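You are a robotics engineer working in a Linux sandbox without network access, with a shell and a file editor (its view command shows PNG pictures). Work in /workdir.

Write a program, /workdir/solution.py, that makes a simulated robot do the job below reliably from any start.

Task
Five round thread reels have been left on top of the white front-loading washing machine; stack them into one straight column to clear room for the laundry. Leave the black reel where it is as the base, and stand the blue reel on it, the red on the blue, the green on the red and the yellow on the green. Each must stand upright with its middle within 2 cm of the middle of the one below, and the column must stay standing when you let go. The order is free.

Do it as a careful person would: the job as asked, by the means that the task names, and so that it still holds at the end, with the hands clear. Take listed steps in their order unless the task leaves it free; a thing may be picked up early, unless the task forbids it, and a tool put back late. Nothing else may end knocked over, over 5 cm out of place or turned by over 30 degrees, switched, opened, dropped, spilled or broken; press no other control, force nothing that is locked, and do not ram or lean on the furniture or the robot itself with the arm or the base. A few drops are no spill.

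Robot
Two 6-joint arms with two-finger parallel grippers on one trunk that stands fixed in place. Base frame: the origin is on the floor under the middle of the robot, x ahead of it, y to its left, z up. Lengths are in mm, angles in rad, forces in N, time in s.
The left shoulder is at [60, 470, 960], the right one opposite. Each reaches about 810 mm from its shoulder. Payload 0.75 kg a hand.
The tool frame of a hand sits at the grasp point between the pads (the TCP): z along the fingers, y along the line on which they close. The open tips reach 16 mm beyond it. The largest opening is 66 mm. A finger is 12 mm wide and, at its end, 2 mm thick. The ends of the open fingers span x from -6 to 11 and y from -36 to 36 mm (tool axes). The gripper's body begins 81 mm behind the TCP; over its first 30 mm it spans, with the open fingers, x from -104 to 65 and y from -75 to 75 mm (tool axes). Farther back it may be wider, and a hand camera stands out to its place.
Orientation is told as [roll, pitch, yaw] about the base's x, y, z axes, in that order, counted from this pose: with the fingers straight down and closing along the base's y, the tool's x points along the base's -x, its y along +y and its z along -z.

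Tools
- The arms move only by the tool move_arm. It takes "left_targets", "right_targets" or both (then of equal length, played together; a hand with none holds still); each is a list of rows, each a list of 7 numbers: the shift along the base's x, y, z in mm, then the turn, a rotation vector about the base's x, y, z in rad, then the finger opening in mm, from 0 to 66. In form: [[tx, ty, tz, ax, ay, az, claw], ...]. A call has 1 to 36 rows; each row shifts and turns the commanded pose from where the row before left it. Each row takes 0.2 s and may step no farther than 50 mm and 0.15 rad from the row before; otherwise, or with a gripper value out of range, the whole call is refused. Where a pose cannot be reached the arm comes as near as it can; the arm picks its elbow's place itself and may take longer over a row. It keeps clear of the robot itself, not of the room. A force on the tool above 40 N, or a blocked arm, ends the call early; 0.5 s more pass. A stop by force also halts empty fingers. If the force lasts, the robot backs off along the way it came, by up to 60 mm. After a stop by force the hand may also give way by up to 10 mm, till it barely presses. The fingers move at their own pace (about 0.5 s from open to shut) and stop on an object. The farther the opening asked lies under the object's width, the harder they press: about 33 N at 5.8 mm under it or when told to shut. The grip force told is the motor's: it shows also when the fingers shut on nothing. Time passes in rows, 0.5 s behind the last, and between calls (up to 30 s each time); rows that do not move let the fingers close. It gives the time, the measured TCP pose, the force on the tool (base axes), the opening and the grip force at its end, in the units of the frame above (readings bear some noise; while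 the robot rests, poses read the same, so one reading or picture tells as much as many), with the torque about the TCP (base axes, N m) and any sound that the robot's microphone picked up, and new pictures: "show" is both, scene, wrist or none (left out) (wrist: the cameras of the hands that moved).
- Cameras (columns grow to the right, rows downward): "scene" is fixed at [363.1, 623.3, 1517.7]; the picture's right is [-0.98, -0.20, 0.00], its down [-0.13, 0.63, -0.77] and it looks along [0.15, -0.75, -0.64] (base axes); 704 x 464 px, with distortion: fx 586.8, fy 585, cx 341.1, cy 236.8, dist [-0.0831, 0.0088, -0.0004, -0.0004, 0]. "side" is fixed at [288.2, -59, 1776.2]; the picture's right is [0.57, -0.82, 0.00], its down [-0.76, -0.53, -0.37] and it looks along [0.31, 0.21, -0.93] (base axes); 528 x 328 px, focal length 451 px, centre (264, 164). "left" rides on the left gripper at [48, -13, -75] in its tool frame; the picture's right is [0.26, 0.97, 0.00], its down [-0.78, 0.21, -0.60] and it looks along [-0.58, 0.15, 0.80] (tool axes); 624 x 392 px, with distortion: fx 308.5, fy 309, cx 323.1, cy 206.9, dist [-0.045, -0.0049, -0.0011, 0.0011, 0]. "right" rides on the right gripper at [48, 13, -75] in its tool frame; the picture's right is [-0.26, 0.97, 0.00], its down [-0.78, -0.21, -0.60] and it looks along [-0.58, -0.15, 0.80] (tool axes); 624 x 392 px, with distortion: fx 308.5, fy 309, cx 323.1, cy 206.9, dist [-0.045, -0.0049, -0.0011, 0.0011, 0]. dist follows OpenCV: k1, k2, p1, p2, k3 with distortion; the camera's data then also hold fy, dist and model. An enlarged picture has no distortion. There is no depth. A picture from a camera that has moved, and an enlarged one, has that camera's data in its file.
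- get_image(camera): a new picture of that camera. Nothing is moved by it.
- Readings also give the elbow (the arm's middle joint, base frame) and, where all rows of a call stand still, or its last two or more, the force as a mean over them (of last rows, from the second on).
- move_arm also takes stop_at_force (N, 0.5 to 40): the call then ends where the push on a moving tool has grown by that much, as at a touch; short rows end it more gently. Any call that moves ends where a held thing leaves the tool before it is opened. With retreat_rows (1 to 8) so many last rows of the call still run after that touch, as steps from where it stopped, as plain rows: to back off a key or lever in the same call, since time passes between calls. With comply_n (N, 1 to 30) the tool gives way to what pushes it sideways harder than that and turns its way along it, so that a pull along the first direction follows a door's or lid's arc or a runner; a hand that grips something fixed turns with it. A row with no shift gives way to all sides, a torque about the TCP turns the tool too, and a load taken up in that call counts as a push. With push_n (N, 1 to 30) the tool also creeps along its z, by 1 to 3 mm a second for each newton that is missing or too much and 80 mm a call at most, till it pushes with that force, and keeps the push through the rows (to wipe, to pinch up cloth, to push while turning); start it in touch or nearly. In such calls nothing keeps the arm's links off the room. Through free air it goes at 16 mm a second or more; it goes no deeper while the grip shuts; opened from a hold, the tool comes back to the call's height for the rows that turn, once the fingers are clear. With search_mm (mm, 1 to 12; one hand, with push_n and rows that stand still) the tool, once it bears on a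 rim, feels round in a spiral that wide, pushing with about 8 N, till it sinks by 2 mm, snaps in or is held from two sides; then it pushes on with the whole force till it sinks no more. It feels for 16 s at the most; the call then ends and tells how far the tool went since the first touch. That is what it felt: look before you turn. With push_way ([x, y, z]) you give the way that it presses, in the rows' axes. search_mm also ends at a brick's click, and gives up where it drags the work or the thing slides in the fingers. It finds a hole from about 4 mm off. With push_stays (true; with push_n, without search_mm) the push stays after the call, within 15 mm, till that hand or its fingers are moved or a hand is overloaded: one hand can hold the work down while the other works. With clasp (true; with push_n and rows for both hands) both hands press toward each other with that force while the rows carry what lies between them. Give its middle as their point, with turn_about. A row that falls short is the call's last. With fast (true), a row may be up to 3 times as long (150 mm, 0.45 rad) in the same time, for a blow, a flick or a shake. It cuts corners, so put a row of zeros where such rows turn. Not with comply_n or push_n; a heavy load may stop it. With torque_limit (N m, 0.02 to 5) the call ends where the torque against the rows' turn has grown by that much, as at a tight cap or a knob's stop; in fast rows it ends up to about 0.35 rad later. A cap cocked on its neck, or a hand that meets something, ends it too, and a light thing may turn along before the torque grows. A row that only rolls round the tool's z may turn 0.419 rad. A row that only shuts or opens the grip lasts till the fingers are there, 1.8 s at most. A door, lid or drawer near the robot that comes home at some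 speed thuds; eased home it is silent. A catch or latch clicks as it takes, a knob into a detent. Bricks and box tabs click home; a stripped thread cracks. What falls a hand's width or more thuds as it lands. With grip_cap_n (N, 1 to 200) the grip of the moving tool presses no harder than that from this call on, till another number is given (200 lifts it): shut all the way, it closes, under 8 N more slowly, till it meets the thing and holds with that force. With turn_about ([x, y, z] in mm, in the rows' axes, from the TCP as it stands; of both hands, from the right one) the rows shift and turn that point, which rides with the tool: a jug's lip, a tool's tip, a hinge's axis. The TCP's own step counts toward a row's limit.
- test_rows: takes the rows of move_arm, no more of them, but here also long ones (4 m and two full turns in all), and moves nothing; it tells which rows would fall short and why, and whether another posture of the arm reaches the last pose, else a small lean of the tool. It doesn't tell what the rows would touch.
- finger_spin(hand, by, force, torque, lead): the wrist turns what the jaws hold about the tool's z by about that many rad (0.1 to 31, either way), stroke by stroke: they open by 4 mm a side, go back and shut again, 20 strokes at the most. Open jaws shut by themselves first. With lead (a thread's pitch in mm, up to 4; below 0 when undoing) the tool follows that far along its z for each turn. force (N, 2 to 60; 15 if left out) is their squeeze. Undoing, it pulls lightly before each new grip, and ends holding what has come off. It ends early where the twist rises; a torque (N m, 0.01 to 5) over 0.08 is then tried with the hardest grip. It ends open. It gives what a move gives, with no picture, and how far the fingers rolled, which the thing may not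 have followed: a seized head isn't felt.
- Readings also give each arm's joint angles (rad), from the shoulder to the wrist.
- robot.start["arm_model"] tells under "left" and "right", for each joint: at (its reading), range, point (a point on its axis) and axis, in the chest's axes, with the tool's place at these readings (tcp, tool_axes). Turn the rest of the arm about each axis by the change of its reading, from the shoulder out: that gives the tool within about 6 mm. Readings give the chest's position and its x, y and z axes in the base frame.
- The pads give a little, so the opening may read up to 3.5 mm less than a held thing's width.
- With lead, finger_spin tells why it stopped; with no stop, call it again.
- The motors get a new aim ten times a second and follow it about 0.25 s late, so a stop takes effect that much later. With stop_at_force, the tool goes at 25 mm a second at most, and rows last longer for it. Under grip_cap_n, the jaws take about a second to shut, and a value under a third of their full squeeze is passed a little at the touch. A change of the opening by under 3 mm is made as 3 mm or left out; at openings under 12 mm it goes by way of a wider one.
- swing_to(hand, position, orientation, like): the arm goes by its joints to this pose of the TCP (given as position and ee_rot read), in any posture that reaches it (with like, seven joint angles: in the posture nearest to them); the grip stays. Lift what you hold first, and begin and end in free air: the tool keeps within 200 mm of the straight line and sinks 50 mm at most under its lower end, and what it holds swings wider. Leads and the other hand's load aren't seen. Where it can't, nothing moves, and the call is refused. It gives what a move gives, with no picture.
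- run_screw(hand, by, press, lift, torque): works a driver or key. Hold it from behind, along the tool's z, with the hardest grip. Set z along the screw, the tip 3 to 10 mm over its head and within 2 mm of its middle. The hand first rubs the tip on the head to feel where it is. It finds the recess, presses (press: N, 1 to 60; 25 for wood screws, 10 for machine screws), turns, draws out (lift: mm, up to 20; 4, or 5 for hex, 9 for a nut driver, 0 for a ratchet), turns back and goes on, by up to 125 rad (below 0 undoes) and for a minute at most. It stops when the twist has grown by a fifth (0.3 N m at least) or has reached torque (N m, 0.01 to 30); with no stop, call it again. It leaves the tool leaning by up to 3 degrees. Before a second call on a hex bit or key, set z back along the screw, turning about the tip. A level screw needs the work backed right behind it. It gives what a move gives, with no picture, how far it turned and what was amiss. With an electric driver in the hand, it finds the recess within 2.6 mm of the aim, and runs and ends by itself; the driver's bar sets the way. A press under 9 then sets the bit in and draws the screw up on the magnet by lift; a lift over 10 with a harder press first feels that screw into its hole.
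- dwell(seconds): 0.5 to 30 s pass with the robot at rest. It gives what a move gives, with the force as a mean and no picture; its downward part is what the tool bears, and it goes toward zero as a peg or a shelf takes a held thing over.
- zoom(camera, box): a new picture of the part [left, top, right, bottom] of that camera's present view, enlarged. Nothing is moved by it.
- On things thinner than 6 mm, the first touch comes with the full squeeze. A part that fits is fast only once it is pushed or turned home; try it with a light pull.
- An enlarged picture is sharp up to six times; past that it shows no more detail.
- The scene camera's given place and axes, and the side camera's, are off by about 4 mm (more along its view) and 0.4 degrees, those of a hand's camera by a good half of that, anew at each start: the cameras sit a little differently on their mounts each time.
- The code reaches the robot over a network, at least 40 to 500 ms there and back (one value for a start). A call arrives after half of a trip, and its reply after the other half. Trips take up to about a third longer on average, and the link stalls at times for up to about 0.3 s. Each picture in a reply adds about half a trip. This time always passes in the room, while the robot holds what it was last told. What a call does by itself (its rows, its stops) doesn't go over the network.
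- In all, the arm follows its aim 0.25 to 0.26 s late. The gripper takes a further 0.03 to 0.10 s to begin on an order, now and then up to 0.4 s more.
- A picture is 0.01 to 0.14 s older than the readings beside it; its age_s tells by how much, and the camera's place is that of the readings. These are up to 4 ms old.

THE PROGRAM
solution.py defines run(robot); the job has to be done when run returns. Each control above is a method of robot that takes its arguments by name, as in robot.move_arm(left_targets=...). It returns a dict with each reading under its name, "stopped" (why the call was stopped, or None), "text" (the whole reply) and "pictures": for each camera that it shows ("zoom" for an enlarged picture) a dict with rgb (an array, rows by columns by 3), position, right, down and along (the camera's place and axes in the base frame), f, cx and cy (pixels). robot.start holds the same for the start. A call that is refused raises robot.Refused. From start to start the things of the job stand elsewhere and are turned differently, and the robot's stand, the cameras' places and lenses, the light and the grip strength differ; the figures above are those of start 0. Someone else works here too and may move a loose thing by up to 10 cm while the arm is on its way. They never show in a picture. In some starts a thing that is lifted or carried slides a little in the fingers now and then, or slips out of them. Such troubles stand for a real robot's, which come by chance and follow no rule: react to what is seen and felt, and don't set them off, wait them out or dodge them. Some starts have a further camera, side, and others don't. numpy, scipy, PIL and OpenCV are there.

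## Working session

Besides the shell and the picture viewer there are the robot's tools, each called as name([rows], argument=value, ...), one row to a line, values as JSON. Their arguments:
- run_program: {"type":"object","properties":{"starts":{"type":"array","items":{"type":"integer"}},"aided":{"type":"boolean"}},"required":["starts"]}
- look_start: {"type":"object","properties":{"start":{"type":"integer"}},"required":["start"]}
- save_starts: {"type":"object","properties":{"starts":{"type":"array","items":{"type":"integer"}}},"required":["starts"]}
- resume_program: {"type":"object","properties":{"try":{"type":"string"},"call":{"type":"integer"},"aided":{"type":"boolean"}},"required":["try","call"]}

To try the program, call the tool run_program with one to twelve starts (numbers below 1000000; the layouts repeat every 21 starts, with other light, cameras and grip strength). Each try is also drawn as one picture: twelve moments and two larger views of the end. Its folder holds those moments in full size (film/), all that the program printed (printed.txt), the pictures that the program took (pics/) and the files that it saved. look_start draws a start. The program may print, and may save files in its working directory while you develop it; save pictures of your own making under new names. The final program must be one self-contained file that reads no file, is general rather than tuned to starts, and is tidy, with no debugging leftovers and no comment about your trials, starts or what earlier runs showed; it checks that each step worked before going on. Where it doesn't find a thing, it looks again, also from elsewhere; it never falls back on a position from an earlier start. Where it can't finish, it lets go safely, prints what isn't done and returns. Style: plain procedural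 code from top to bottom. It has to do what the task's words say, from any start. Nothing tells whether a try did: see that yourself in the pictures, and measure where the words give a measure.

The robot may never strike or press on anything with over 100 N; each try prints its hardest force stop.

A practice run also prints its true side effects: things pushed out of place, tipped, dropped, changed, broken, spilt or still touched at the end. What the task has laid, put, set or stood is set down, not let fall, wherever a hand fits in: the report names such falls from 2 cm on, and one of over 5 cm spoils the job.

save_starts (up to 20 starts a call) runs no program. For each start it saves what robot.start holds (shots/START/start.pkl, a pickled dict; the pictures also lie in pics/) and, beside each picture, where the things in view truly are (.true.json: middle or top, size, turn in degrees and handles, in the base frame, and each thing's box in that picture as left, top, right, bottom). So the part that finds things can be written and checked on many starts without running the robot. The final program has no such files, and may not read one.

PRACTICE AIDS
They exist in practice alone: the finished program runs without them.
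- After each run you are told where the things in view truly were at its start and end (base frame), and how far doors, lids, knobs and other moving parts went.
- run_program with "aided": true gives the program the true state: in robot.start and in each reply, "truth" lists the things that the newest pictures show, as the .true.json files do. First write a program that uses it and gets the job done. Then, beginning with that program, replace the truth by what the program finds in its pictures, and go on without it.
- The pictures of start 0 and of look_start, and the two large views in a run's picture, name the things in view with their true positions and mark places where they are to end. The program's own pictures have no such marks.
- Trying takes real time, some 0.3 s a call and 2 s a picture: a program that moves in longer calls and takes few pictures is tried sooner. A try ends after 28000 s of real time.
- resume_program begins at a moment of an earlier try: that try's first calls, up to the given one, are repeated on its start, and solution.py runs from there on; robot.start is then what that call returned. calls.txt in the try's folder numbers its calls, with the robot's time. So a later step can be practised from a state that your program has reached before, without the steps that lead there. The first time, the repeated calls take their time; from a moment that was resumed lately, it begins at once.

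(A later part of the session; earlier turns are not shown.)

View /tmp/m.png

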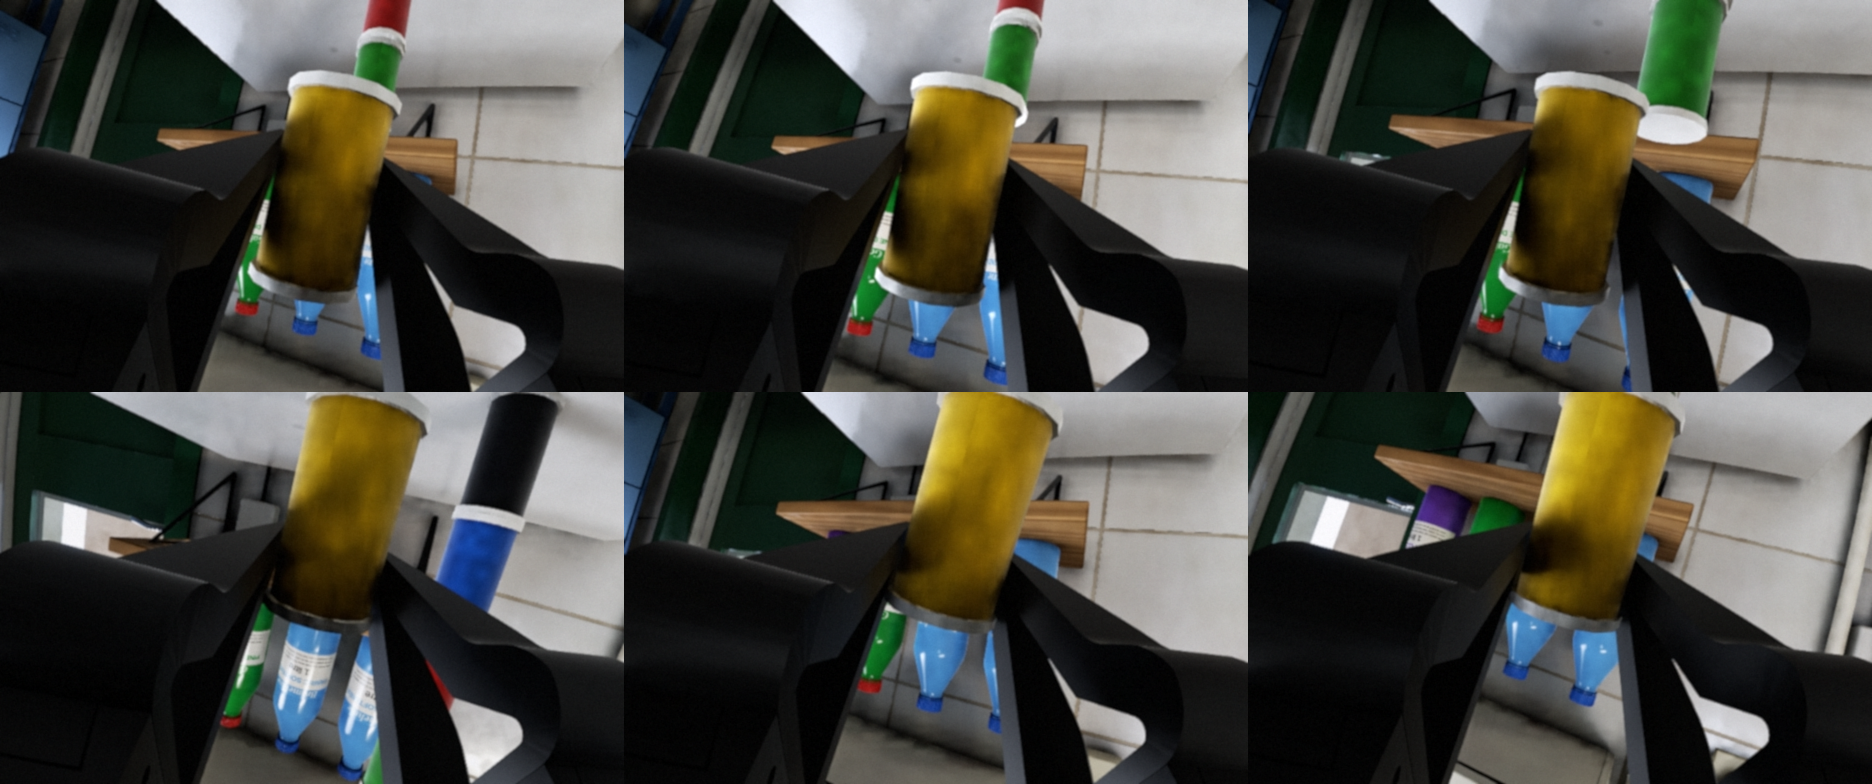

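```bash
cd /workdir/runs/010_start14 && grep -n 'PLAN\|SURVEY\|did not\|!!!\|no clear' log.txt | cut -c1-260 | head -24; echo; awk '/PLAN green/{c++} c>=1' log.txt | cut -c1-220 | head -90
```

```text
6:SURVEY top 852.9 {'black': [599.6, -82.7, 880.4], 'blue': [536.2, 155.7, 880.4], 'red': [525.9, -149.0, 880.4], 'green': [659.5, 147.5, 880.4], 'yellow': [664.2, -113.5, 880.4]} [([480.0, -195.0, 868.0], 18.0)]
7:PLAN blue left pitch 45 swing -30 RELAY [540.   15.  880.4] rate 24.0 cpu 4.0
35:SURVEY top 852.9 {'black': [599.6, -82.7, 880.4], 'blue': [573.3, 70.3, 868.9, 0.47, 0.88, -0.0], 'red': [525.9, -149.0, 880.4], 'green': [659.5, 147.5, 880.4], 'yellow': [664.2, -113.4, 880.4]} [([480.0, -198.0, 868.0], 18.0)]
36:PLAN blue right pitch 38 swing 3 direct [599.6 -82.7 935.4] rate 10.9 cpu 3.2
84:SURVEY top 852.9 {'black': [599.7, -82.6, 880.4], 'blue': [599.3, -82.4, 935.4], 'red': [525.9, -148.9, 880.4], 'green': [659.5, 147.5, 880.4], 'yellow': [664.2, -113.5, 880.4]} [([480.0, -201.0, 868.0], 18.0)]
85:PLAN red right pitch 50 swing 20 direct [599.3 -82.4 990.4] rate 20.1 cpu 0.4
127:SURVEY top 852.9 {'black': [599.6, -82.6, 880.4], 'blue': [599.1, -82.5, 935.4], 'red': [600.6, -83.4, 990.4], 'green': [659.5, 147.5, 880.4], 'yellow': [664.2, -113.5, 880.4]} [([480.0, -195.0, 868.0], 18.0)]
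128:PLAN green left pitch 50 swing 0 RELAY [540.   15.  880.4] rate 23.9 cpu 4.0
159:SURVEY top 852.9 {'black': [599.6, -82.6, 880.4], 'blue': [599.1, -82.5, 935.4], 'red': [600.6, -83.4, 990.4], 'green': [575.4, 54.4, 868.9, 0.69, 0.72, -0.0], 'yellow': [664.2, -113.5, 880.4]} [([480.0, -195.0, 868.0], 18.0)]
160:PLAN green left pitch 53 swing 51 RELAY [540.   15.  880.4] rate 4.6 cpu 3.1
178:the fingers did not close on the green reel
181:SURVEY top 852.9 {'black': [599.6, -82.6, 880.4], 'blue': [599.1, -82.5, 935.4], 'red': [600.6, -83.4, 990.4], 'green': [579.4, 50.6, 868.9, 0.7, 0.72, -0.0], 'yellow': [664.2, -113.5, 880.4]} [([480.0, -195.0, 868.0], 18.0)]
182:PLAN green left pitch 57 swing 45 RELAY [540.   15.  880.4] rate 1.0 cpu 3.0
205:the fingers did not close on the green reel
208:SURVEY top 852.9 {'black': [599.6, -82.6, 880.4], 'blue': [599.1, -82.5, 935.4], 'red': [600.6, -83.4, 990.4], 'green': [595.3, 27.8, 868.9, 0.74, 0.68, -0.0], 'yellow': [664.2, -113.5, 880.4]} [([483.0, -198.0, 868.0], 18.0)]
209:no clear grasp reaches the green reel
210:SURVEY top 852.9 {'black': [599.6, -82.6, 880.4], 'blue': [599.1, -82.5, 935.4], 'red': [600.6, -83.3, 990.4], 'green': [595.4, 27.8, 868.9, 0.74, 0.68, -0.0], 'yellow': [664.2, -113.5, 880.4]} [([483.0, -198.0, 868.0], 18.0)]
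211:no clear grasp reaches the green reel
212:SURVEY top 852.9 {'black': [599.6, -82.7, 880.4], 'blue': [599.1, -82.5, 935.4], 'red': [600.6, -83.4, 990.4], 'green': [595.4, 27.8, 868.9, 0.74, 0.68, -0.0], 'yellow': [664.2, -113.5, 880.4]} [([480.0, -195.0, 868.0], 18.0)]
213:no clear grasp reaches the green reel
214:SURVEY top 852.9 {'black': [599.6, -82.6, 880.4], 'blue': [599.1, -82.5, 935.4], 'red': [600.6, -83.3, 990.4], 'green': [595.4, 27.8, 868.9, 0.74, 0.68, -0.0], 'yellow': [664.2, -113.5, 880.4]} [([480.0, -195.0, 868.0], 18.0)]
215:no clear grasp reaches the green reel
216:SURVEY top 852.9 {'black': [599.6, -82.6, 880.4], 'blue': [599.1, -82.5, 935.4], 'red': [600.6, -83.3, 990.4], 'green': [595.4, 27.8, 868.9, 0.74, 0.68, -0.0], 'yellow': [664.2, -113.5, 880.4]} [([480.0, -195.0, 868.0], 18.0)]
217:no clear grasp reaches the green reel

PLAN green left pitch 50 swing 0 RELAY [540.   15.  880.4] rate 23.9 cpu 4.0
      move l 1 by [ 250.5 -525.9  -79.3] err [-0.7  1.7 -0.6] [0.2 0.3 0.1] lag [ -3.   5.  -9.  -4. -13.  -0.] q [ 1.   1.3 -0.1  0.6  0.1] F 16 t 303.7
   reg green 45 True #69 q0.80 v1.00 dshift [-3.6  4.7  1.9] shift [-8.5  7.5 -2.7] tilt [ 2.9 -1.7  0. ]
      move l 1 by [ 4.3 -6.4 -1.2] err [-2.2 -0.8 -3.1] [0.  0.4 0.1] lag [ -0.   4. -16.  -4.   4.   5.] q [ 1.   1.2 -0.1  0.6  0. ] F 18 t 305.5
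   reg green 14 True #70 q0.86 v1.00 dshift [ 0.9 -0.2 -0.1] shift [-7.6  7.3 -2.8] tilt [ 3.1 -1.7  0. ]
      move l 1 by [ 51.9 -26.2 -46.5] err [-1.7 -0.5 -3.6] [ 0.2  0.3 -0.1] lag [  2.   8. -10.  -4.  -4.   2.] q [ 0.7  1.  -0.1  0.6  0. ] F 17 t 313.3
   reg green 12 True #71 q0.89 v1.00 dshift [ 5.6 -0.7  0.1] shift [-2.   6.7 -2.7] tilt [ 3.6 -0.8  0. ]
      move l 1 by [ 18.7 -11.  -27.2] err [-1.5  0.4 -2.6] [ 0.3  0.4 -0. ] lag [  1.   7.  -7.  -3. -10.   2.] q [ 0.6  0.9 -0.1  0.6  0. ] F 16 t 317.8
   reg green 8 True #72 q0.95 v1.00 dshift [ 2.4 -0.1 -0.6] shift [ 0.4  6.5 -3.3] tilt [ 3.9  0.1 -0. ]
      move l 1 by [ 13.2  -7.9 -15.9] err [-1.8 -0.4 -4.6] [ 0.4  0.6 -0.1] lag [  2.  12.  -4.  -4. -13.   2.] q [ 0.5  0.8 -0.1  0.6  0. ] F 23 t 321.4
      move l 1 by [1.8 0.4 4.6] err [-1.3 -0.2 -5. ] [0.1 0.5 0.3] lag [ 2. 29. -6. -4. -3. 10.] q [ 0.5  0.8 -0.1  0.6  0. ] F 2 t 323.2
      move l 1 by [1.3 0.2 5. ] err [-1.5  0.  -4.4] [0.2 0.6 0.2] lag [ 2. 45. -9. -3. -7.  6.] q [ 0.5  0.8 -0.1  0.6  0. ] F 7 t 324.5
      move l 1 by [ 1.5 -0.   4.4] err [-0.3 -0.5 -1. ] [0.  0.3 0.1] lag [  3.  48.  -3.  -3. -12.  10.] q [ 0.5  0.8 -0.1  0.6  0. ] F 6 t 325.7
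   reg green 6 True #73 q0.93 v1.00 dshift [ 0.4 -0.1 -0.5] shift [ 0.8  6.4 -3.8] tilt [ 3.9  0.2 -0. ]
      move l 2 by [-37.6  20.7  84.5] err [ -0.7  -0.1 -12.9] [0.4 1.3 0.2] lag [ 0. 42. -1.  0. -8.  4.] q [ 0.8  1.  -0.1  0.6  0. ] F 21 t 337.4
   held #74 q0.84 v1.00 [ 1.  -0.9 -0.6] pitch 50.6 roll -0.1 open 30.1
      move l 1 by [ -98.7 -135.2   -2.2] err [-0.1 -0.4 -5.3] [ 0.3  0.2 -0.1] lag [ 1. 32. -1. -2. -5.  1.] q [ 0.8  1.  -0.1  0.6  0. ] F 16 t 341.4
   held #75 q0.73 v1.00 [ 1.  -0.6 -0.5] pitch 50.7 roll -0.0 open 30.1
      move l 1 by [ 17.9 -16.9 -40.6] err [-1.   1.3 -3.9] [ 0.4  0.5 -0.1] lag [ -1.   9.  -8.   1. -10.  -3.] q [ 0.6  0.9 -0.1  0.5  0. ] F 18 t 346.1
      move l 1 by [ 1.  -1.3  3.9] err [ 0.9  0.1 -0.4] [ 0.1 -0.1 -0. ] lag [ -2.  42.  -5.  -2. -10.  -0.] q [ 0.6  0.9 -0.1  0.5  0. ] F 8 t 347.3
   held #76 q0.73 v1.00 [ 1.2 -0.7 -0.7] pitch 50.6 roll -0.0 open 30.1
      move l 1 by [ -0.5  -0.2 -11.6] err [ 0.  -0.8  0.5] [-0.2  0.1  0.1] lag [  1.   7.   3.  -0. -10.   4.] q [ 0.6  0.9 -0.1  0.5  0. ] F 7 t 349.2
      move l 1 by [ 0.   0.  -2.5] err [-0.8  0.5 -1.5] [0.3 0.2 0.1] lag [  1.   7.   1.  -6. -12.  10.] q [ 0.6  1.  -0.1  0.5  0. ] F 6 t 350.7
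      move l 1 by [ 0.   0.  -2.5] err [ 0.6 -0.3  1.7] [-0.1 -0.2 -0.1] lag [ -1.   6.   2.  -4. -11.   7.] q [ 0.6  1.  -0.1  0.5  0. ] F 5 t 352.1
      move l 1 by [ 0.   0.  -2.5] err [ 0.1 -0.1 -0.2] [0. 0. 0.] lag [  0.   7.   3.  -4. -11.   7.] q [ 0.6  1.  -0.1  0.5  0. ] F 5 t 353.5
      move l 1 by [ 0.   0.  -2.5] err [ 0.1 -0.5 -0.7] [-0.   0.1 -0. ] lag [  0.  10.   6.  -1. -13.   5.] q [ 0.6  1.  -0.1  0.5  0. ] F 5 t 355.0
      move l 1 by [ 0.   0.  -2.5] err [0.2 0.  1.3] [0. 0. 0.] lag [ -0.   8.   9.  -1. -16.   5.] q [ 0.6  1.  -0.1  0.5  0. ] F 6 t 356.4
      move l 1 by [ 0.   0.  -2.5] err [ 0.5 -0.4  2.5] [-0.3 -0.3 -0.1] lag [ -0.   5.   7.   1. -12.   2.] q [ 0.6  1.  -0.1  0.5  0. ] F 11 t 357.8
      move l 1 by [ 0.   0.  -2.5] err [ 0.3 -0.3  2.5] [-0.1 -0.2  0.2] lag [  1.   1.   8.  -5. -12.  10.] q [ 0.6  1.  -0.1  0.5  0. ] F 13 t 359.2
      move l 1 by [-4.9  4.6 55. ] err [ -0.5   0.5 -11.3] [ 0.8  1.  -0.1] lag [-1. 59. -3.  6. -7. -5.] q [ 0.7  0.9 -0.1  0.6  0. ] F 9 t 363.9
      move l 1 by [-207.8  705.7  143.3] err [ 0.7 -1.3  1.1] [ 0.3 -0.2 -0. ] lag [ 6. 34. -3.  0.  6.  6.] q [1.3 1.3 0.  1.6 0.7] F 18 t 377.0
SURVEY top 852.9 {'black': [599.6, -82.6, 880.4], 'blue': [599.1, -82.5, 935.4], 'red': [600.6, -83.4, 990.4], 'green': [575.4, 54.4, 868.9, 0.69, 0.72, -0.0], 'yellow': [664.2, -113.5, 880.4]} [([480.0, -195.0, 868.0], 
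PLAN green left pitch 53 swing 51 RELAY [540.   15.  880.4] rate 4.6 cpu 3.1
      move l 1 by [ 165.1 -673.5  -60.4] err [-0.9  0.3  0.3] [-0.2  0.5 -0.1] lag [-2.  3. -5. 12. -7. -6.] q [0.7 0.6 0.6 1.3 1.2] F 6 t 404.1
   reg green 45 True #82 q0.86 v1.00 dshift [ 5.5  6.5 11.4] shift [ 6.3 12.9  7.6] tilt [ 3.9  0.2 -1.6]
      move l 1 by [ -4.6  -6.7 -11.7] err [ 0.4  2.5 -2.3] [ 0.4 -0.1  0.2] lag [ -1.   2. -20.   5.  -1.   0.] q [0.6 0.6 0.6 1.3 1.1] F 25 t 406.9
   reg green 14 True #83 q0.86 v1.00 dshift [-0.9  0.3  0.1] shift [ 5.3 13.2  7.7] tilt [ 4.   0.1 -1.8]
      move l 1 by [ 39.2  -2.3 -63.2] err [-2.7  0.2 -4.2] [ 0.4  0.5 -0.2] lag [  3.   3. -21.   4.  -2.  -1.] q [0.5 0.5 0.6 1.2 1.1] F 25 t 412.2
      move l 1 by [ 2.7 -0.2  4.2] err [-1.1  0.  -5.3] [ 0.3  0.4 -0.3] lag [  0.   7. -17.   2.   3.  -2.] q [0.5 0.5 0.6 1.2 1.1] F 6 t 414.0
   reg green 12 True #84 q0.88 v1.00 dshift [-1.8 -0.7 -2.3] shift [ 3.5 12.6  5.4] tilt [ 3.7  0.3 -2.4]
      move l 1 by [ 26.5   5.8 -24.3] err [-1.7 -0.6 -2.7] [ 0.1  0.5 -0.2] lag [ 1.  7. -8.  9. -5. -5.] q [0.4 0.4 0.6 1.2 1.2] F 18 t 418.8
   reg green 8 True #85 q0.86 v1.00 dshift [-0.2 -0.7 -2.6] shift [ 3.3 11.9  2.8] tilt [ 3.7  0.3 -2.5]
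      move l 1 by [ 16.7   4.5 -14.6] err [-0.9 -1.5  0.6] [-0.4  0.1 -0.4] lag [  1.  -2. -16.   7.   5.  -1.] q [0.3 0.4 0.6 1.2 1.2] F 6 t 422.4
      move l 1 by [ 0.9  1.5 -0.6] err [-1.3  0.3 -5. ] [ 0.1  0.2 -0.4] lag [  0.  -3. -37.   4.  16.   5.] q [0.3 0.4 0.6 1.2 1.2] F 6 t 424.2
      move l 1 by [ 1.3 -0.3  5. ] err [-0.7  0.1 -4.4] [0.1 0.4 0.1] lag [-0. 12. -4.  5. -6. -1.] q [0.3 0.4 0.6 1.2 1.2] F 11 t 426.4
      move l 1 by [ 0.7 -0.1  4.4] err [-1.2 -0.2 -6.2] [ 0.4  0.4 -0.2] lag [ 1. 31. -6.  2. -0. -2.] q [0.3 0.4 0.6 1.2 1.2] F 23 t 428.2
   reg green 6 True #86 q0.86 v1.00 dshift [-0.7 -0.4 -1.2] shift [ 2.6 11.5  1.6] tilt [ 3.7  0.3 -2.5]
      move l 1 by [1.8 0.6 7.4] err [-2.3  0.2 -8.6] [ 0.7  0.5 -0.5] lag [  3.  41. -32.  -1.  14.   1.] q [0.3 0.4 0.6 1.2 1.2] F 40 t 429.8
      move l 1 by [ 2.3 -0.2  8.6] err [-0.8  0.6 -1.8] [-0.   0.3  0.3] lag [  3.  41. -36.   0.  13.   5.] q [0.3 0.4 0.6 1.2 1.2] F 11 t 431.2
   reg green 6 True #87 q0.91 v1.00 dshift [ 0.1 -0.3  0. ] shift [ 2.8 11.1  1.7] tilt [ 3.7  0.3 -2.5]
the fingers did not close on the green reel
      move l 1 by [20.7 22.1 55. ] err [ -2.6   0.  -14.3] [ 0.4  0.9 -0.3] lag [  0.   7. -42.   6.  17.   7.] q [0.3 0.2 0.5 1.3 1.3] F 8 t 438.6
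      move l 1 by [-259.3  648.3  133.6] err [ 0.6 -0.9  1.1] [ 0.2 -0.3 -0.3] lag [ 4. 35. -3. -1.  6. -3.] q [ 1.3  1.3 -0.   1.6  0.7] F 17 t 461.1
SURVEY top 852.9 {'black': [599.6, -82.6, 880.4], 'blue': [599.1, -82.5, 935.4], 'red': [600.6, -83.4, 990.4], 'green': [579.4, 50.6, 868.9, 0.7, 0.72, -0.0], 'yellow': [664.2, -113.5, 880.4]} [([480.0, -195.0, 868.0], 1
PLAN green left pitch 57 swing 45 RELAY [540.   15.  880.4] rate 1.0 cpu 3.0
      move l 1 by [ 173.6 -672.1  -60.8] err [-0.3 -0.  -3.1] [0.4 0.3 0.1] lag [  0.  14.   2.   3. -13.  -3.] q [0.6 0.5 0.5 1.3 1.2] F 26 t 489.6
   reg green 45 True #93 q0.84 v1.00 dshift [3.7 4.3 6. ] shift [ 6.4 15.4  7.7] tilt [ 3.4  0.6 -2.4]
      move l 1 by [-3.3 -4.2 -2.9] err [ 0.2  0.2 -0.1] [0.  0.1 0.1] lag [-1. 25.  5.  5. -9. -4.] q [0.6 0.6 0.5 1.3 1.2] F 12 t 491.8
   reg green 14 True #94 q0.84 v1.00 dshift [0.5 0.1 0.2] shift [ 6.9 15.5  7.9] tilt [ 3.2  0.8 -2.4]
      move l 1 by [ 34.2  -5.2 -67.4] err [-1.2 -0.2 -3.3] [ 0.2  0.4 -0.1] lag [ 1.  9. -8.  5. -5. -3.] q [0.5 0.5 0.5 1.2 1.2] F 23 t 496.8
   reg green 12 True #95 q0.83 v1.00 dshift [-3.2 -2.5 -4. ] shift [ 3.7 13.   3.9] tilt [ 3.6  0.4 -2.6]
      move l 1 by [ 26.3   5.  -26.2] err [-0.2 -0.7 -2.2] [ 0.   0.4 -0.2] lag [-0. 13.  4.  9. -9. -7.] q [0.4 0.4 0.5 1.2 1.2] F 18 t 501.5
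   reg green 8 True #96 q0.94 v1.00 dshift [-0.9 -1.2 -3. ] shift [ 2.8 11.8  1. ] tilt [ 4.1 -0.  -2.2]
      move l 1 by [ 14.8   3.3 -15.7] err [-2.  -0.7  0.3] [-0.1  0.2 -0.2] lag [  2.  -2. -19.   4.  -1.   1.] q [0.3 0.4 0.5 1.2 1.3] F 5 t 504.9
      move l 1 by [ 2.   0.7 -0.3] err [-0.8  0.4 -4. ] [ 0.3  0.2 -0.1] lag [ 1.  9. -9.  1. -4. -1.] q [0.3 0.4 0.5 1.2 1.3] F 33 t 506.7
      move l 1 by [ 0.8 -0.4  4. ] err [-1.3  0.9 -4.3] [0.4 0.5 0. ] lag [ -0.  43. -12.   1.  -1.  -2.] q [0.3 0.4 0.5 1.2 1.3] F 24 t 507.9
      move l 1 by [ 1.3 -0.9  4.3] err [ 1.2 -1.3  5.8] [-0.5 -0.3 -0. ] lag [ -0.  43.   5.   5. -11.  -4.] q [0.3 0.3 0.5 1.2 1.3] F 5 t 509.4
   reg green 6 True #97 q0.93 v1.00 dshift [-0.3 -0.7 -1. ] shift [ 2.5 11.1 -0. ] tilt [ 4.3 -0.2 -2. ]
      move l 1 by [-0.9  2.  -4.8] err [-0.9 -0.4 -3.8] [ 0.2  0.3 -0.1] lag [ 1. 28. -2.  4. -4. -2.] q [0.3 0.4 0.5 1.2 1.3] F 1 t 511.5
      move l 1 by [0.9 0.4 3.8] err [-0.8  0.8 -6.2] [ 0.4  0.6 -0. ] lag [  0.  47. -11.   8.   2.  -5.] q [0.3 0.4 0.5 1.2 1.3] F 9 t 512.7
      move l 1 by [ 0.8 -0.8  6.2] err [1.3 0.6 1.2] [ 0.1 -0.2  0.3] lag [ -2.  54.   5.   4. -12.  -5.] q [0.3 0.3 0.5 1.2 1.3] F 31 t 514.1
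      move l 1 by [-1.3 -0.6 -1.2] err [0.2 0.1 4.4] [-0.3 -0.2 -0. ] lag [-0. 13. -6.  2. -3. -1.] q [0.3 0.4 0.5 1.2 1.3] F 32 t 515.9
   reg green 6 True #98 q0.93 v1.00 dshift [-0.   0.1  0. ] shift [ 2.5 11.2  0. ] tilt [ 4.4 -0.3 -1.9]
      move l 1 by [-0.2 -0.1 -4.4] err [-1.6  1.  -4.6] [ 0.4  0.4 -0.1] lag [  0.   3. -22.   2.   1.   0.] q [0.3 0.4 0.5 1.2 1.3] F 24 t 518.0
      move l 1 by [ 1.6 -1.   4.6] err [-1.4  0.4 -3. ] [0.3 0.4 0. ] lag [ 1.  9. -6.  3. -9. -3.] q [0.3 0.4 0.4 1.2 1.3] F 27 t 519.9
      move l 1 by [ 1.4 -0.4  3. ] err [-0.1 -1.  -0.8] [-0.3 -0.1 -0.3] lag [  0.  36. -20.   3.   4.  -1.] q [0.3 0.4 0.5 1.2 1.3] F 16 t 521.1
   reg green 6 True #99 q0.94 v1.00 dshift [-0.2  0.  -0.3] shift [ 2.2 11.2 -0.3] tilt [ 4.5 -0.4 -1.9]
the fingers did not close on the green reel
      move l 1 by [21.2 21.5 55. ] err [-3.3  1.5 -3.4] [0.2 0.4 0.1] lag [  2.   1. -22.   2.  -2.   3.] q [0.3 0.2 0.4 1.3 1.4] F 18 t 528.4
      move l 1 by [-262.6  654.   126.1] err [-0.6 -0.4  2.5] [ 0.2 -0.3 -0.4] lag [ 1. 34.  0. -2.  1. -9.] q [1.3 1.3 0.  1.6 0.8] F 19 t 550.9
SURVEY top 852.9 {'black': [599.6, -82.6, 880.4], 'blue': [599.1, -82.5, 935.4], 'red': [600.6, -83.4, 990.4], 'green': [595.3, 27.8, 868.9, 0.74, 0.68, -0.0], 'yellow': [664.2, -113.5, 880.4]} [([483.0, -198.0, 868.0], 
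no clear grasp reaches the green reel
SURVEY top 852.9 {'black': [599.6, -82.6, 880.4], 'blue': [599.1, -82.5, 935.4], 'red': [600.6, -83.3, 990.4], 'green': [595.4, 27.8, 868.9, 0.74, 0.68, -0.0], 'yellow': [664.2, -113.5, 880.4]} [([483.0, -198.0, 868.0], 
no clear grasp reaches the green reel
SURVEY top 852.9 {'black': [599.6, -82.7, 880.4], 'blue': [599.1, -82.5, 935.4], 'red': [600.6, -83.4, 990.4], 'green': [595.4, 27.8, 868.9, 0.74, 0.68, -0.0], 'yellow': [664.2, -113.5, 880.4]} [([480.0, -195.0, 868.0], 
no clear grasp reaches the green reel
SURVEY top 852.9 {'black': [599.6, -82.6, 880.4], 'blue': [599.1, -82.5, 935.4], 'red': [600.6, -83.3, 990.4], 'green': [595.4, 27.8, 868.9, 0.74, 0.68, -0.0], 'yellow': [664.2, -113.5, 880.4]} [([480.0, -195.0, 868.0], 
no clear grasp reaches the green reel
SURVEY top 852.9 {'black': [599.6, -82.6, 880.4], 'blue': [599.1, -82.5, 935.4], 'red': [600.6, -83.3, 990.4], 'green': [595.4, 27.8, 868.9, 0.74, 0.68, -0.0], 'yellow': [664.2, -113.5, 880.4]} [([480.0, -195.0, 868.0], 
no clear grasp reaches the green reel
```

```bash
cd /workdir/runs/010_start20 && grep -v '^      move' log.txt | cut -c1-200 | head -150 | grep -v '^   held' 
```

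```text
   confirm black #0 q0.93 v1.00 [636. -12. 860.] [642.2 -33.1 882.1]
   confirm blue #1 q0.97 v1.00 [552. 195. 860.] [562.3 166.7 880.3]
   confirm red #2 q0.96 v1.00 [ 582. -111.  900.] [574.7 -97.8 882.3]
   confirm green #3 q0.94 v1.00 [705. 183. 860.] [708.6 157.5 880.8]
   confirm yellow #4 q0.84 v1.00 [693. -96. 900.] [689.8 -83.4 881.8]
SURVEY top 854.3 {'black': [642.1, -32.9, 881.8], 'blue': [563.0, 164.9, 881.8], 'red': [574.5, -97.4, 881.8], 'green': [708.8, 156.2, 881.8], 'yellow': [689.7, -83.4, 881.8]} [([528.0, -147.0, 869.0]
PLAN blue left pitch 45 swing -30 RELAY [570.   45.  881.8] rate 24.0 cpu 3.5
   reg blue 45 True #10 q0.91 v1.00 dshift [-0.9 -3.  -0.1] shift [-0.9 -3.  -0.1] tilt [ 2.1 -0.7  0. ]
   reg blue 14 True #11 q0.86 v1.00 dshift [-0.3  0.1 -1.4] shift [-1.2 -2.9 -1.5] tilt [ 2.  -0.7  0. ]
   reg blue 12 True #12 q0.90 v1.00 dshift [-1.2 -2.5  0.4] shift [-2.5 -5.4 -1.1] tilt [ 2.5 -0.5 -0. ]
   reg blue 8 True #13 q0.93 v1.00 dshift [-0.3 -0.5 -0.2] shift [-2.8 -5.9 -1.3] tilt [ 2.6 -0.3 -0. ]
   reg blue 6 True #14 q0.91 v1.00 dshift [-0.2 -0.3 -0.2] shift [-2.9 -6.2 -1.5] tilt [ 2.7 -0.2 -0. ]
SURVEY top 854.3 {'black': [642.1, -32.9, 881.8], 'blue': [570.0, 43.6, 881.8], 'red': [574.5, -97.4, 881.8], 'green': [708.8, 156.2, 881.8], 'yellow': [689.7, -83.4, 881.8]} [([528.0, -147.0, 869.0],
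PLAN blue right pitch 35 swing -20 direct [642.1 -32.9 936.8] rate 21.6 cpu 0.4
   reg blue 45 True #23 q0.91 v1.00 dshift [ 1.6 -4.8  5.4] shift [ 1.6 -4.8  5.4] tilt [4.7 1.8 0. ]
   reg blue 14 True #24 q0.93 v1.00 dshift [-1.6 -0.1 -0.4] shift [ 0.  -4.9  5.1] tilt [4.9 1.3 0. ]
   reg blue 12 True #25 q0.94 v1.00 dshift [ 1.   4.6 -1. ] shift [ 1.  -0.3  4.1] tilt [5.5 1.7 0. ]
   reg blue 8 True #26 q0.82 v1.00 dshift [1.1 1.9 0.1] shift [2.1 1.6 4.2] tilt [5.4 2.  0. ]
   reg blue 6 True #27 q0.82 v1.00 dshift [ 0.5  1.2 -0.2] shift [2.6 2.9 3.9] tilt [ 5.3  2.3 -0. ]
   reg blue 6 True #28 q0.79 v1.00 dshift [ 0.2 -0.   0.1] shift [2.8 2.8 4. ] tilt [ 5.2  2.3 -0. ]
   reg black 40 True #31 q0.40 v1.00 dshift [ 0.6 -8.  19.4] shift [ 3.3 -5.2 23.4] tilt [ 5.9  3.9 -0.1]
   reg black 14 False #33 q0.31 v1.00 dshift [0. 0. 0.] shift [ 3.3 -5.2 23.4] tilt [ 5.9  3.9 -0.1]
the black reel is not where it was
SURVEY top 854.3 {'black': [642.1, -32.9, 881.8], 'red': [574.5, -97.4, 881.8], 'green': [708.8, 156.2, 881.8], 'yellow': [689.7, -83.4, 881.8]} [([528.0, -147.0, 869.0], 18.0)]
   reg black 40 True #39 q0.74 v1.00 dshift [-6.7 -5.3  6.1] shift [-6.7 -5.3  6.1] tilt [5.9 0.8 0. ]
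   reg black 14 True #41 q0.57 v1.00 dshift [ 1.2 -0.8 -0.7] shift [-5.5 -6.1  5.4] tilt [6.3 0.8 0. ]
   reg black 12 True #43 q0.84 v0.83 dshift [ 2.1  6.3 -0.4] shift [-3.4  0.2  5. ] tilt [ 5.6  1.1 -0. ]
   reg black 7 True #45 q0.78 v0.38 dshift [3.9 2.4 0.9] shift [0.5 2.6 5.9] tilt [ 5.5  1.3 -0. ]
   FOOT beside 2.9 gap 3.9
   reg black 7 True #47 q0.72 v0.42 dshift [ 0.6  0.5 -0.4] shift [1.1 3.1 5.5] tilt [ 5.4  1.4 -0. ]
   FOOT beside 3.0 gap 0.5
SURVEY top 854.3 {'black': [642.1, -32.8, 881.8], 'blue': [646.6, -31.0, 936.8], 'red': [574.5, -97.4, 881.8], 'green': [708.8, 156.2, 881.8], 'yellow': [689.8, -83.4, 881.8]} [([528.0, -147.0, 869.0]
PLAN red right pitch 50 swing 10 RELAY [570.    0.  881.8] rate 21.0 cpu 3.3
   reg red 45 True #53 q0.92 v1.00 dshift [ 5.5 -5.3  0.5] shift [ 6.6 -2.1  6. ] tilt [ 3.5  2.  -0.1]
   reg red 14 True #54 q0.90 v1.00 dshift [-0.6 -1.3  0. ] shift [ 6.  -3.4  6. ] tilt [ 3.9  2.  -0.1]
   reg red 12 True #55 q0.92 v1.00 dshift [-2.1  4.7 -1.2] shift [3.8 1.3 4.8] tilt [ 3.8  2.2 -0.1]
   reg red 8 True #56 q0.93 v1.00 dshift [-0.6  1.8 -0.7] shift [3.3 3.2 4.1] tilt [ 3.6  2.6 -0.1]
   reg red 6 True #57 q0.86 v1.00 dshift [-0.6  0.8  0. ] shift [2.6 4.  4.1] tilt [ 3.6  2.4 -0.1]
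SURVEY top 854.3 {'black': [642.1, -32.8, 881.8], 'blue': [646.7, -31.1, 936.8], 'red': [569.0, 0.4, 881.8], 'green': [708.8, 156.2, 881.8], 'yellow': [689.8, -83.4, 881.8]} [([528.0, -147.0, 869.0], 
PLAN red right pitch 30 swing -20 direct [646.7 -31.1 991.8] rate 24.0 cpu 0.4
   reg red 45 True #66 q0.92 v1.00 dshift [ -4.5 -10.1   0.6] shift [-1.9 -6.1  4.7] tilt [ 5.4  0.7 -0. ]
   reg red 14 True #67 q0.94 v1.00 dshift [ 0.5  0.8 -0. ] shift [-1.4 -5.3  4.7] tilt [ 5.2  0.8 -0. ]
   reg red 12 True #68 q0.91 v1.00 dshift [ 1.7  5.2 -1.5] shift [ 0.3 -0.1  3.1] tilt [ 5.7  1.3 -0. ]
   reg red 8 True #69 q0.84 v1.00 dshift [2.4 1.4 0.6] shift [2.8 1.3 3.8] tilt [ 5.6  1.6 -0.1]
   reg red 6 True #70 q0.78 v1.00 dshift [ 0.1  1.2 -0.3] shift [2.9 2.6 3.4] tilt [ 5.5  2.1 -0.1]
   reg blue 40 False #73 q0.33 v1.00 dshift [0. 0. 0.] shift [2.9 2.6 3.4] tilt [ 5.5  2.1 -0.1]
the blue reel is not where it was
SURVEY top 854.3 {'black': [642.1, -32.8, 881.8], 'blue': [646.6, -31.0, 936.8], 'green': [708.8, 156.2, 881.8], 'yellow': [689.7, -83.4, 881.8]} [([528.0, -147.0, 869.0], 18.0)]
   reg blue 40 True #79 q0.55 v1.00 dshift [-2.5 -2.7 10.9] shift [-2.5 -2.7 10.9] tilt [4.  2.7 0. ]
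   reg blue 14 True #81 q0.50 v1.00 dshift [-0.1 -1.1 -1.3] shift [-2.6 -3.8  9.6] tilt [4.9 2.4 0. ]
   reg blue 12 True #83 q0.62 v1.00 dshift [ 2.4  3.9 -4.8] shift [-0.3  0.2  4.8] tilt [5.2 1.8 0.1]
   reg blue 7 True #85 q0.82 v0.29 dshift [1.  2.  1.1] shift [0.8 2.2 5.9] tilt [5.2 1.9 0.1]
   FOOT beside 1.8 gap 5.9
   reg blue 7 True #87 q0.85 v0.34 dshift [ 0.5  0.2 -0.2] shift [1.3 2.4 5.8] tilt [5.3 1.9 0.1]
   FOOT beside 1.4 gap 1.5
   reg blue 7 True #89 q0.83 v0.36 dshift [-0.1 -0.1  0. ] shift [1.2 2.3 5.8] tilt [5.3 1.9 0.1]
   FOOT beside 1.4 gap 0.8
SURVEY top 854.3 {'black': [642.1, -32.9, 881.8], 'blue': [646.6, -31.0, 936.8], 'red': [646.8, -29.9, 991.8], 'green': [708.8, 156.2, 881.8], 'yellow': [689.7, -83.4, 881.8]} [([528.0, -147.0, 869.0]
PLAN green left pitch 45 swing 0 RELAY [570.   45.  881.8] rate 20.5 cpu 2.5
   reg green 45 True #95 q0.86 v1.00 dshift [-2.5 -1.7  7.9] shift [-5.5 -7.8  6.4] tilt [ 0.7 -2.6  0. ]
   reg green 14 True #96 q0.83 v1.00 dshift [-0.   0.2 -0.3] shift [-5.5 -7.6  6.1] tilt [ 0.9 -2.9  0. ]
   reg green 12 True #97 q0.93 v1.00 dshift [ 3.  -1.5 -0.2] shift [-2.5 -9.1  5.9] tilt [ 0.8 -2.1  0. ]
   reg green 8 True #98 q0.92 v1.00 dshift [ 0.7 -0.5  0.3] shift [-1.8 -9.6  6.2] tilt [ 1.  -1.6  0. ]
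   reg green 6 True #99 q0.83 v1.00 dshift [ 1.2 -0.3 -0.1] shift [-0.6 -9.9  6.1] tilt [ 1.  -1.7  0. ]
SURVEY top 854.3 {'black': [642.1, -32.9, 881.8], 'blue': [646.7, -31.1, 936.8], 'red': [646.8, -29.9, 991.8], 'green': [570.9, 46.2, 881.8], 'yellow': [689.7, -83.4, 881.8]} [([528.0, -147.0, 869.0],
PLAN green right pitch 25 swing -20 direct [ 646.8  -29.9 1046.8] rate 23.5 cpu 3.1
   reg green 45 True #108 q0.93 v1.00 dshift [-0.6 -7.9 -1. ] shift [ 0.6 -5.6  4.8] tilt [5.1 1.3 0.1]
   reg green 14 True #109 q0.91 v1.00 dshift [0.2 0.7 0. ] shift [ 0.9 -4.9  4.8] tilt [4.9 1.3 0.1]
   reg green 12 True #110 q0.90 v1.00 dshift [ 0.1  4.5 -1.2] shift [ 0.9 -0.4  3.6] tilt [5.9 1.9 0.1]
   reg green 8 True #111 q0.80 v1.00 dshift [1.5 1.9 0.1] shift [2.4 1.5 3.8] tilt [5.5 2.3 0. ]
   reg green 6 True #112 q0.79 v1.00 dshift [0.4 1.4 0.5] shift [2.8 2.9 4.2] tilt [5.5 2.5 0. ]
   reg green 6 True #113 q0.89 v1.00 dshift [-0.2 -0.2 -0.1] shift [2.7 2.7 4.1] tilt [5.4 2.9 0. ]
   reg red 40 True #116 q0.42 v1.00 dshift [-3.8 -8.8  3.3] shift [-1.2 -6.1  7.4] tilt [5.6 1.9 0.1]
   reg red 14 True #118 q0.45 v1.00 dshift [-0.8 -0.3 -0.6] shift [-1.9 -6.5  6.8] tilt [6.1 1.6 0.1]
   reg red 12 True #120 q0.63 v0.91 dshift [-3.3  5.3 -2.1] shift [-5.2 -1.1  4.7] tilt [5.7 0.1 0.2]
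   reg red 7 False #122 q0.07 v0.28 dshift [0. 0. 0.] shift [-5.2 -1.1  4.7] tilt [5.7 0.1 0.2]
   FOOT beside 0.5 gap 9.1
   reg red 7 True #124 q0.80 v0.31 dshift [2.8 1.9 3.4] shift [-2.4  0.8  8.1] tilt [6.  0.4 0.1]
   FOOT beside 2.2 gap 5.1
   reg red 7 True #126 q0.82 v0.35 dshift [ 1.5  0.5 -1. ] shift [-0.9  1.3  7.1] tilt [5.9 0.3 0.1]
   FOOT beside 5.1 gap 1.6
   FOOT beside 2.0 gap 12.7
   reg red 7 True #129 q0.82 v0.29 dshift [ 0.1 -0.1  0.5] shift [-0.8  1.2  7.6] tilt [5.9 0.5 0.1]
   FOOT beside 2.2 gap 7.2
   reg red 7 True #131 q0.76 v0.35 dshift [ 0.3 -0.2 -0.4] shift [-0.5  0.9  7.2] tilt [6.  0.6 0.1]
   FOOT beside 3.1 gap 1.2
   reg red 7 True #133 q0.86 v0.36 dshift [-0.2  0.1 -0.3] shift [-0.8  1.   6.9] tilt [6.  0.5 0.1]
   FOOT beside 3.0 gap 0.6
SURVEY top 854.3 {'black': [642.0, -32.9, 881.8], 'blue': [645.9, -31.1, 936.8], 'red': [645.5, -30.0, 991.8], 'green': [648.9, -30.5, 1046.8], 'yellow': [689.7, -83.4, 881.8]} [([528.0, -147.0, 869.0
no clear grasp reaches the yellow reel
SURVEY top 854.3 {'black': [642.0, -32.9, 881.8], 'blue': [645.9, -31.1, 936.8], 'red': [645.5, -30.0, 991.8], 'green': [648.9, -30.5, 1046.8], 'yellow': [689.7, -83.4, 881.8]} [([528.0, -147.0, 869.0
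no clear grasp reaches the yellow reel
SURVEY top 854.3 {'black': [642.0, -32.9, 881.8], 'blue': [645.9, -31.1, 936.8], 'red': [645.5, -30.0, 991.8], 'green': [648.9, -30.5, 1046.8], 'yellow': [689.7, -83.4, 881.8]} [([528.0, -147.0, 869.0
no clear grasp reaches the yellow reel
SURVEY top 854.3 {'black': [642.0, -32.9, 881.8], 'blue': [645.9, -31.1, 936.8], 'red': [645.4, -29.9, 991.8], 'green': [648.9, -30.5, 1046.8], 'yellow': [689.7, -83.4, 881.8]} [([528.0, -147.0, 869.0
no clear grasp reaches the yellow reel
SURVEY top 854.3 {'black': [642.0, -32.9, 881.8], 'blue': [645.9, -31.1, 936.8], 'red': [645.5, -30.0, 991.8], 'green': [648.9, -30.5, 1046.8], 'yellow': [689.8, -83.4, 881.8]} [([528.0, -147.0, 869.0
no clear grasp reaches the yellow reel
SURVEY top 854.3 {'black': [642.0, -32.9, 881.8], 'blue': [645.9, -31.1, 936.8], 'red': [645.5, -30.0, 991.8], 'green': [648.9, -30.5, 1046.8], 'yellow': [689.7, -83.4, 881.8]} [([528.0, -147.0, 869.0
no clear grasp reaches the yellow reel
SURVEY top 854.3 {'black': [642.0, -32.9, 881.8], 'blue': [645.9, -31.1, 936.8], 'red': [645.5, -30.0, 991.8], 'green': [648.9, -30.5, 1046.8], 'yellow': [689.7, -83.4, 881.8]} [([528.0, -147.0, 869.0
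no clear grasp reaches the yellow reel
SURVEY top 854.3 {'black': [642.0, -32.9, 881.8], 'blue': [645.9, -31.1, 936.8], 'red': [645.5, -30.0, 991.8], 'green': [648.9, -30.5, 1046.8], 'yellow': [689.8, -83.4, 881.8]} [([528.0, -147.0, 869.0
no clear grasp reaches the yellow reel
SURVEY top 854.3 {'black': [642.0, -32.9, 881.8], 'blue': [645.9, -31.1, 936.8], 'red': [645.5, -30.0, 991.8], 'green': [648.9, -30.5, 1046.8], 'yellow': [689.7, -83.4, 881.8]} [([528.0, -147.0, 869.0
no clear grasp reaches the yellow reel
SURVEY top 854.3 {'black': [642.0, -32.9, 881.8], 'blue': [645.9, -31.1, 936.8], 'red': [645.5, -30.0, 991.8], 'green': [648.9, -30.5, 1046.8], 'yellow': [689.7, -83.4, 881.8]} [([528.0, -147.0, 869.0
no clear grasp reaches the yellow reel
SURVEY top 854.3 {'black': [642.0, -32.9, 881.8], 'blue': [645.9, -31.1, 936.8], 'red': [645.5, -30.0, 991.8], 'green': [648.9, -30.5, 1046.8], 'yellow': [689.7, -83.4, 881.8]} [([528.0, -147.0, 869.0
no clear grasp reaches the yellow reel
SURVEY top 854.3 {'black': [642.0, -32.9, 881.8], 'blue': [645.9, -31.1, 936.8], 'red': [645.5, -30.0, 991.8], 'green': [648.9, -30.5, 1046.8], 'yellow': [689.7, -83.4, 881.8]} [([528.0, -147.0, 869.0
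no clear grasp reaches the yellow reel
SURVEY top 854.3 {'black': [642.0, -32.9, 881.8], 'blue': [645.9, -31.1, 936.8], 'red': [645.5, -30.0, 991.8], 'green': [648.9, -30.5, 1046.8], 'yellow': [689.7, -83.4, 881.8]} [([528.0, -147.0, 869.0
not done; these reels are not in the column: yellow
```

```bash
cd /workdir/runs/010_start14 && sed -n 7,62p log.txt | cut -c1-200 | tail -32; ls pics | grep png | sed -n 70,125p | tr '\n' ' '
```

```text
      move l 1 by [ 0.   0.  -2.5] err [ 0.1 -0.1  2.5] [-0.1 -0.1 -0. ] lag [-0.  3. -4. -5. -3.  6.] q [ 0.6  1.   0.6  0.5 -0.9] F 7 t 62.8
      move l 1 by [ 0.   0.  -2.5] err [ 0.6 -0.3  2.3] [-0.2 -0.3 -0.2] lag [ -1.  -1.  -6. -10.   4.   7.] q [ 0.6  1.   0.6  0.5 -0.9] F 10 t 64.2
      move l 1 by [-5.8  2.5 55. ] err [ -0.9   0.9 -11.6] [0.9 0.9 0.1] lag [-1. 57. -7.  6. -4. -6.] q [ 0.7  1.   0.5  0.6 -0.8] F 9 t 69.1
      move l 1 by [-210.   701.7  145.3] err [-0.6 -1.   2. ] [ 0.5 -0.2 -0.2] lag [ 4. 30. -5. -6.  6.  1.] q [1.3 1.3 0.  1.6 0.7] F 17 t 82.3
SURVEY top 852.9 {'black': [599.6, -82.7, 880.4], 'blue': [573.3, 70.3, 868.9, 0.47, 0.88, -0.0], 'red': [525.9, -149.0, 880.4], 'green': [659.5, 147.5, 880.4], 'yellow': [664.2, -113.4, 880.4]} [([48
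PLAN blue right pitch 38 swing 3 direct [599.6 -82.7 935.4] rate 10.9 cpu 3.2
      move r 1 by [ 228.6   96.7 -101.6] err [-2.6  0.6  1.9] [0.  0.1 0.2] lag [-5. -0. -4.  1. -8.  0.] q [0.9 1.2 0.2 0.4 2.6] F 6 t 98.4
   reg blue 45 True #23 q0.89 v1.00 dshift [-1.5  9.1  8.8] shift [-1.5  9.1  8.8] tilt [ 1.4 -0.7 -4.6]
      move r 1 by [  4.1  -9.8 -10.6] err [ 0.7 -0.7 -6. ] [-0.3  0.5 -0.3] lag [ -4.   9.  -4.   9.   1. -11.] q [0.8 1.2 0.4 0.4 2.3] F 11 t 101.2
      move r 1 by [-0.7  0.7  6. ] err [-0.1  0.7 -5.7] [-0.2  0.4  0.1] lag [ 1. 50. -3.  4. -2. -7.] q [0.8 1.2 0.4 0.4 2.3] F 11 t 102.4
   reg blue 14 True #24 q0.80 v1.00 dshift [2.  0.9 2.3] shift [ 0.5 10.1 11. ] tilt [ 0.8 -0.5 -4.9]
      move r 1 by [ 34.7  35.3 -51.9] err [-1.  -1.2 -1.7] [-0.3 -0.  -0.2] lag [ -1.   2. -15.  12.   1. -10.] q [0.6 1.  0.4 0.4 2.3] F 9 t 110.4
   reg blue 12 True #25 q0.79 v1.00 dshift [ 5.2 -4.   2.7] shift [ 5.7  6.1 13.7] tilt [-0.5  0.1 -4.9]
      move r 1 by [ 16.1  29.2 -25.9] err [ 0.6 -0.5  1.6] [ 0.  -0.2 -0.2] lag [-0.  3. -7. 10. -2. -9.] q [0.5 0.8 0.4 0.4 2.3] F 8 t 117.7
   reg blue 8 True #26 q0.73 v1.00 dshift [ 3.3 -2.3 -2.2] shift [ 9.   3.8 11.5] tilt [-0.5  0.2 -4.6]
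      move r 1 by [  8.7  17.7 -14.8] err [ 1.  -1.7 -1.1] [-0.1  0.3 -0. ] lag [  3.   7.  -3.  -3. -11.   4.] q [0.3 0.6 0.3 0.5 2.4] F 15 t 123.9
      move r 1 by [-1.   1.7  1.1] err [ 1.4 -1.6 -1. ] [-0.3 -0.1 -0.1] lag [ 2. 24. -3.  7. -4. -3.] q [0.3 0.6 0.3 0.4 2.4] F 18 t 125.7
      move r 1 by [-1.4  1.6  1. ] err [ 0.5 -0.2 -0.3] [-0.  -0.3 -0.1] lag [-0. 22. -4.  5.  2. -2.] q [0.3 0.6 0.3 0.4 2.4] F 28 t 127.5
   reg blue 6 True #27 q0.85 v1.00 dshift [ 1.1 -0.9 -1.5] shift [10.1  2.9 10. ] tilt [-0.1 -0.  -4.4]
      move r 2 by [-34.  -38.1  76.8] err [  0.3  -0.3 -11.8] [-0.8  0.8 -0. ] lag [  0.  42.   4.   8. -10.  -6.] q [0.7 0.9 0.3 0.4 2.4] F 21 t 142.6
   held #28 q0.84 v1.00 [-9.2 -1.3  7.7] pitch 51.0 roll 0.3 open 29.9
      move r 1 by [ -52.9 -147.2   67.1] err [-0.2  1.3 -1.9] [-0.1  0.1  0.1] lag [-4. 45.  2.  1.  1. -4.] q [1.1 1.4 0.  0.6 0. ] F 18 t 152.6
   held #29 q0.84 v1.00 [-9.8 -2.2  7.2] pitch 53.5 roll 0.7 open 29.9
   reg black 40 True #30 q0.88 v1.00 dshift [-14.7   4.1  -3.3] shift [-4.6  7.   6.7] tilt [ 5.2  2.5 -4.4]
      move r 1 by [14.1 -4.7  5.1] err [-1.4 -1.  -2.6] [-0.2  0.5 -0.2] lag [  1.   6. -13.  -1.  -2.  -4.] q [ 1.1  1.4 -0.1  0.7  0.1] F 19 t 155.0
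   held #31 q0.93 v1.00 [-10.2  -2.3   7.2] pitch 53.7 roll 0.6 open 29.9
   reg black 14 True #32 q0.90 v1.00 dshift [-0.3  0.2 -1.4] shift [-4.9  7.2  5.3] tilt [ 5.3  2.4 -4.4]
      move r 1 by [ 42.   29.9 -43.1] err [-1.7  0.1 -3.5] [-0.3  0.4  0.1] lag [-2.  9. -7. -2. -8. -1.] q [ 0.9  1.1 -0.1  0.7  0. ] F 18 t 160.2
   held #33 q0.95 v1.00 [-10.4  -2.3   6.9] pitch 53.7 roll 0.7 open 29.9
   reg black 12 True #34 q0.79 v1.00 dshift [1.8 0.9 0.2] shift [-3.1  8.1  5.5] tilt [ 5.2  2.3 -4.4]
      move r 1 by [-0.1 -1.  -1.1] err [-0.1  1.9 -1.2] [0.1 0.2 0.1] lag [ -2.  29.   7.  -5. -11.   1.] q [ 0.9  1.1 -0.1  0.7  0. ] F 14 t 162.9
      move r 1 by [64.  -5.2 -4.8] err [-1.9 -0.2 -4.2] [-0.5  0.6 -0.1] lag [ -3.  10.  -5.   6. -14.  -8.] q [ 0.7  0.8 -0.   0.8 -0.1] F 22 t 172.6
173_right.png 182_scene.png 183_zoom.png 184_zoom.png 185_zoom.png 186_zoom.png 187_zoom.png 190_left.png 192_left.png 193_scene.png 195_left.png 196_scene.png 198_left.png 203_left.png 209_left.png 211_left.png 214_left.png 231_scene.png 232_zoom.png 233_zoom.png 234_zoom.png 235_zoom.png 236_zoom.png 241_left.png 243_left.png 244_scene.png 247_left.png 248_scene.png 250_left.png 255_left.png 258_left.png 269_scene.png 270_zoom.png 271_zoom.png 272_zoom.png 273_zoom.png 274_zoom.png 279_left.png 281_left.png 282_scene.png 284_left.png 285_scene.png 287_left.png 292_left.png 297_left.png 301_left.png 312_scene.png 313_zoom.png 314_zoom.png 315_zoom.png 316_zoom.png 317_zoom.png 318_scene.png 319_zoom.png 320_zoom.png 321_zoom.png 
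```

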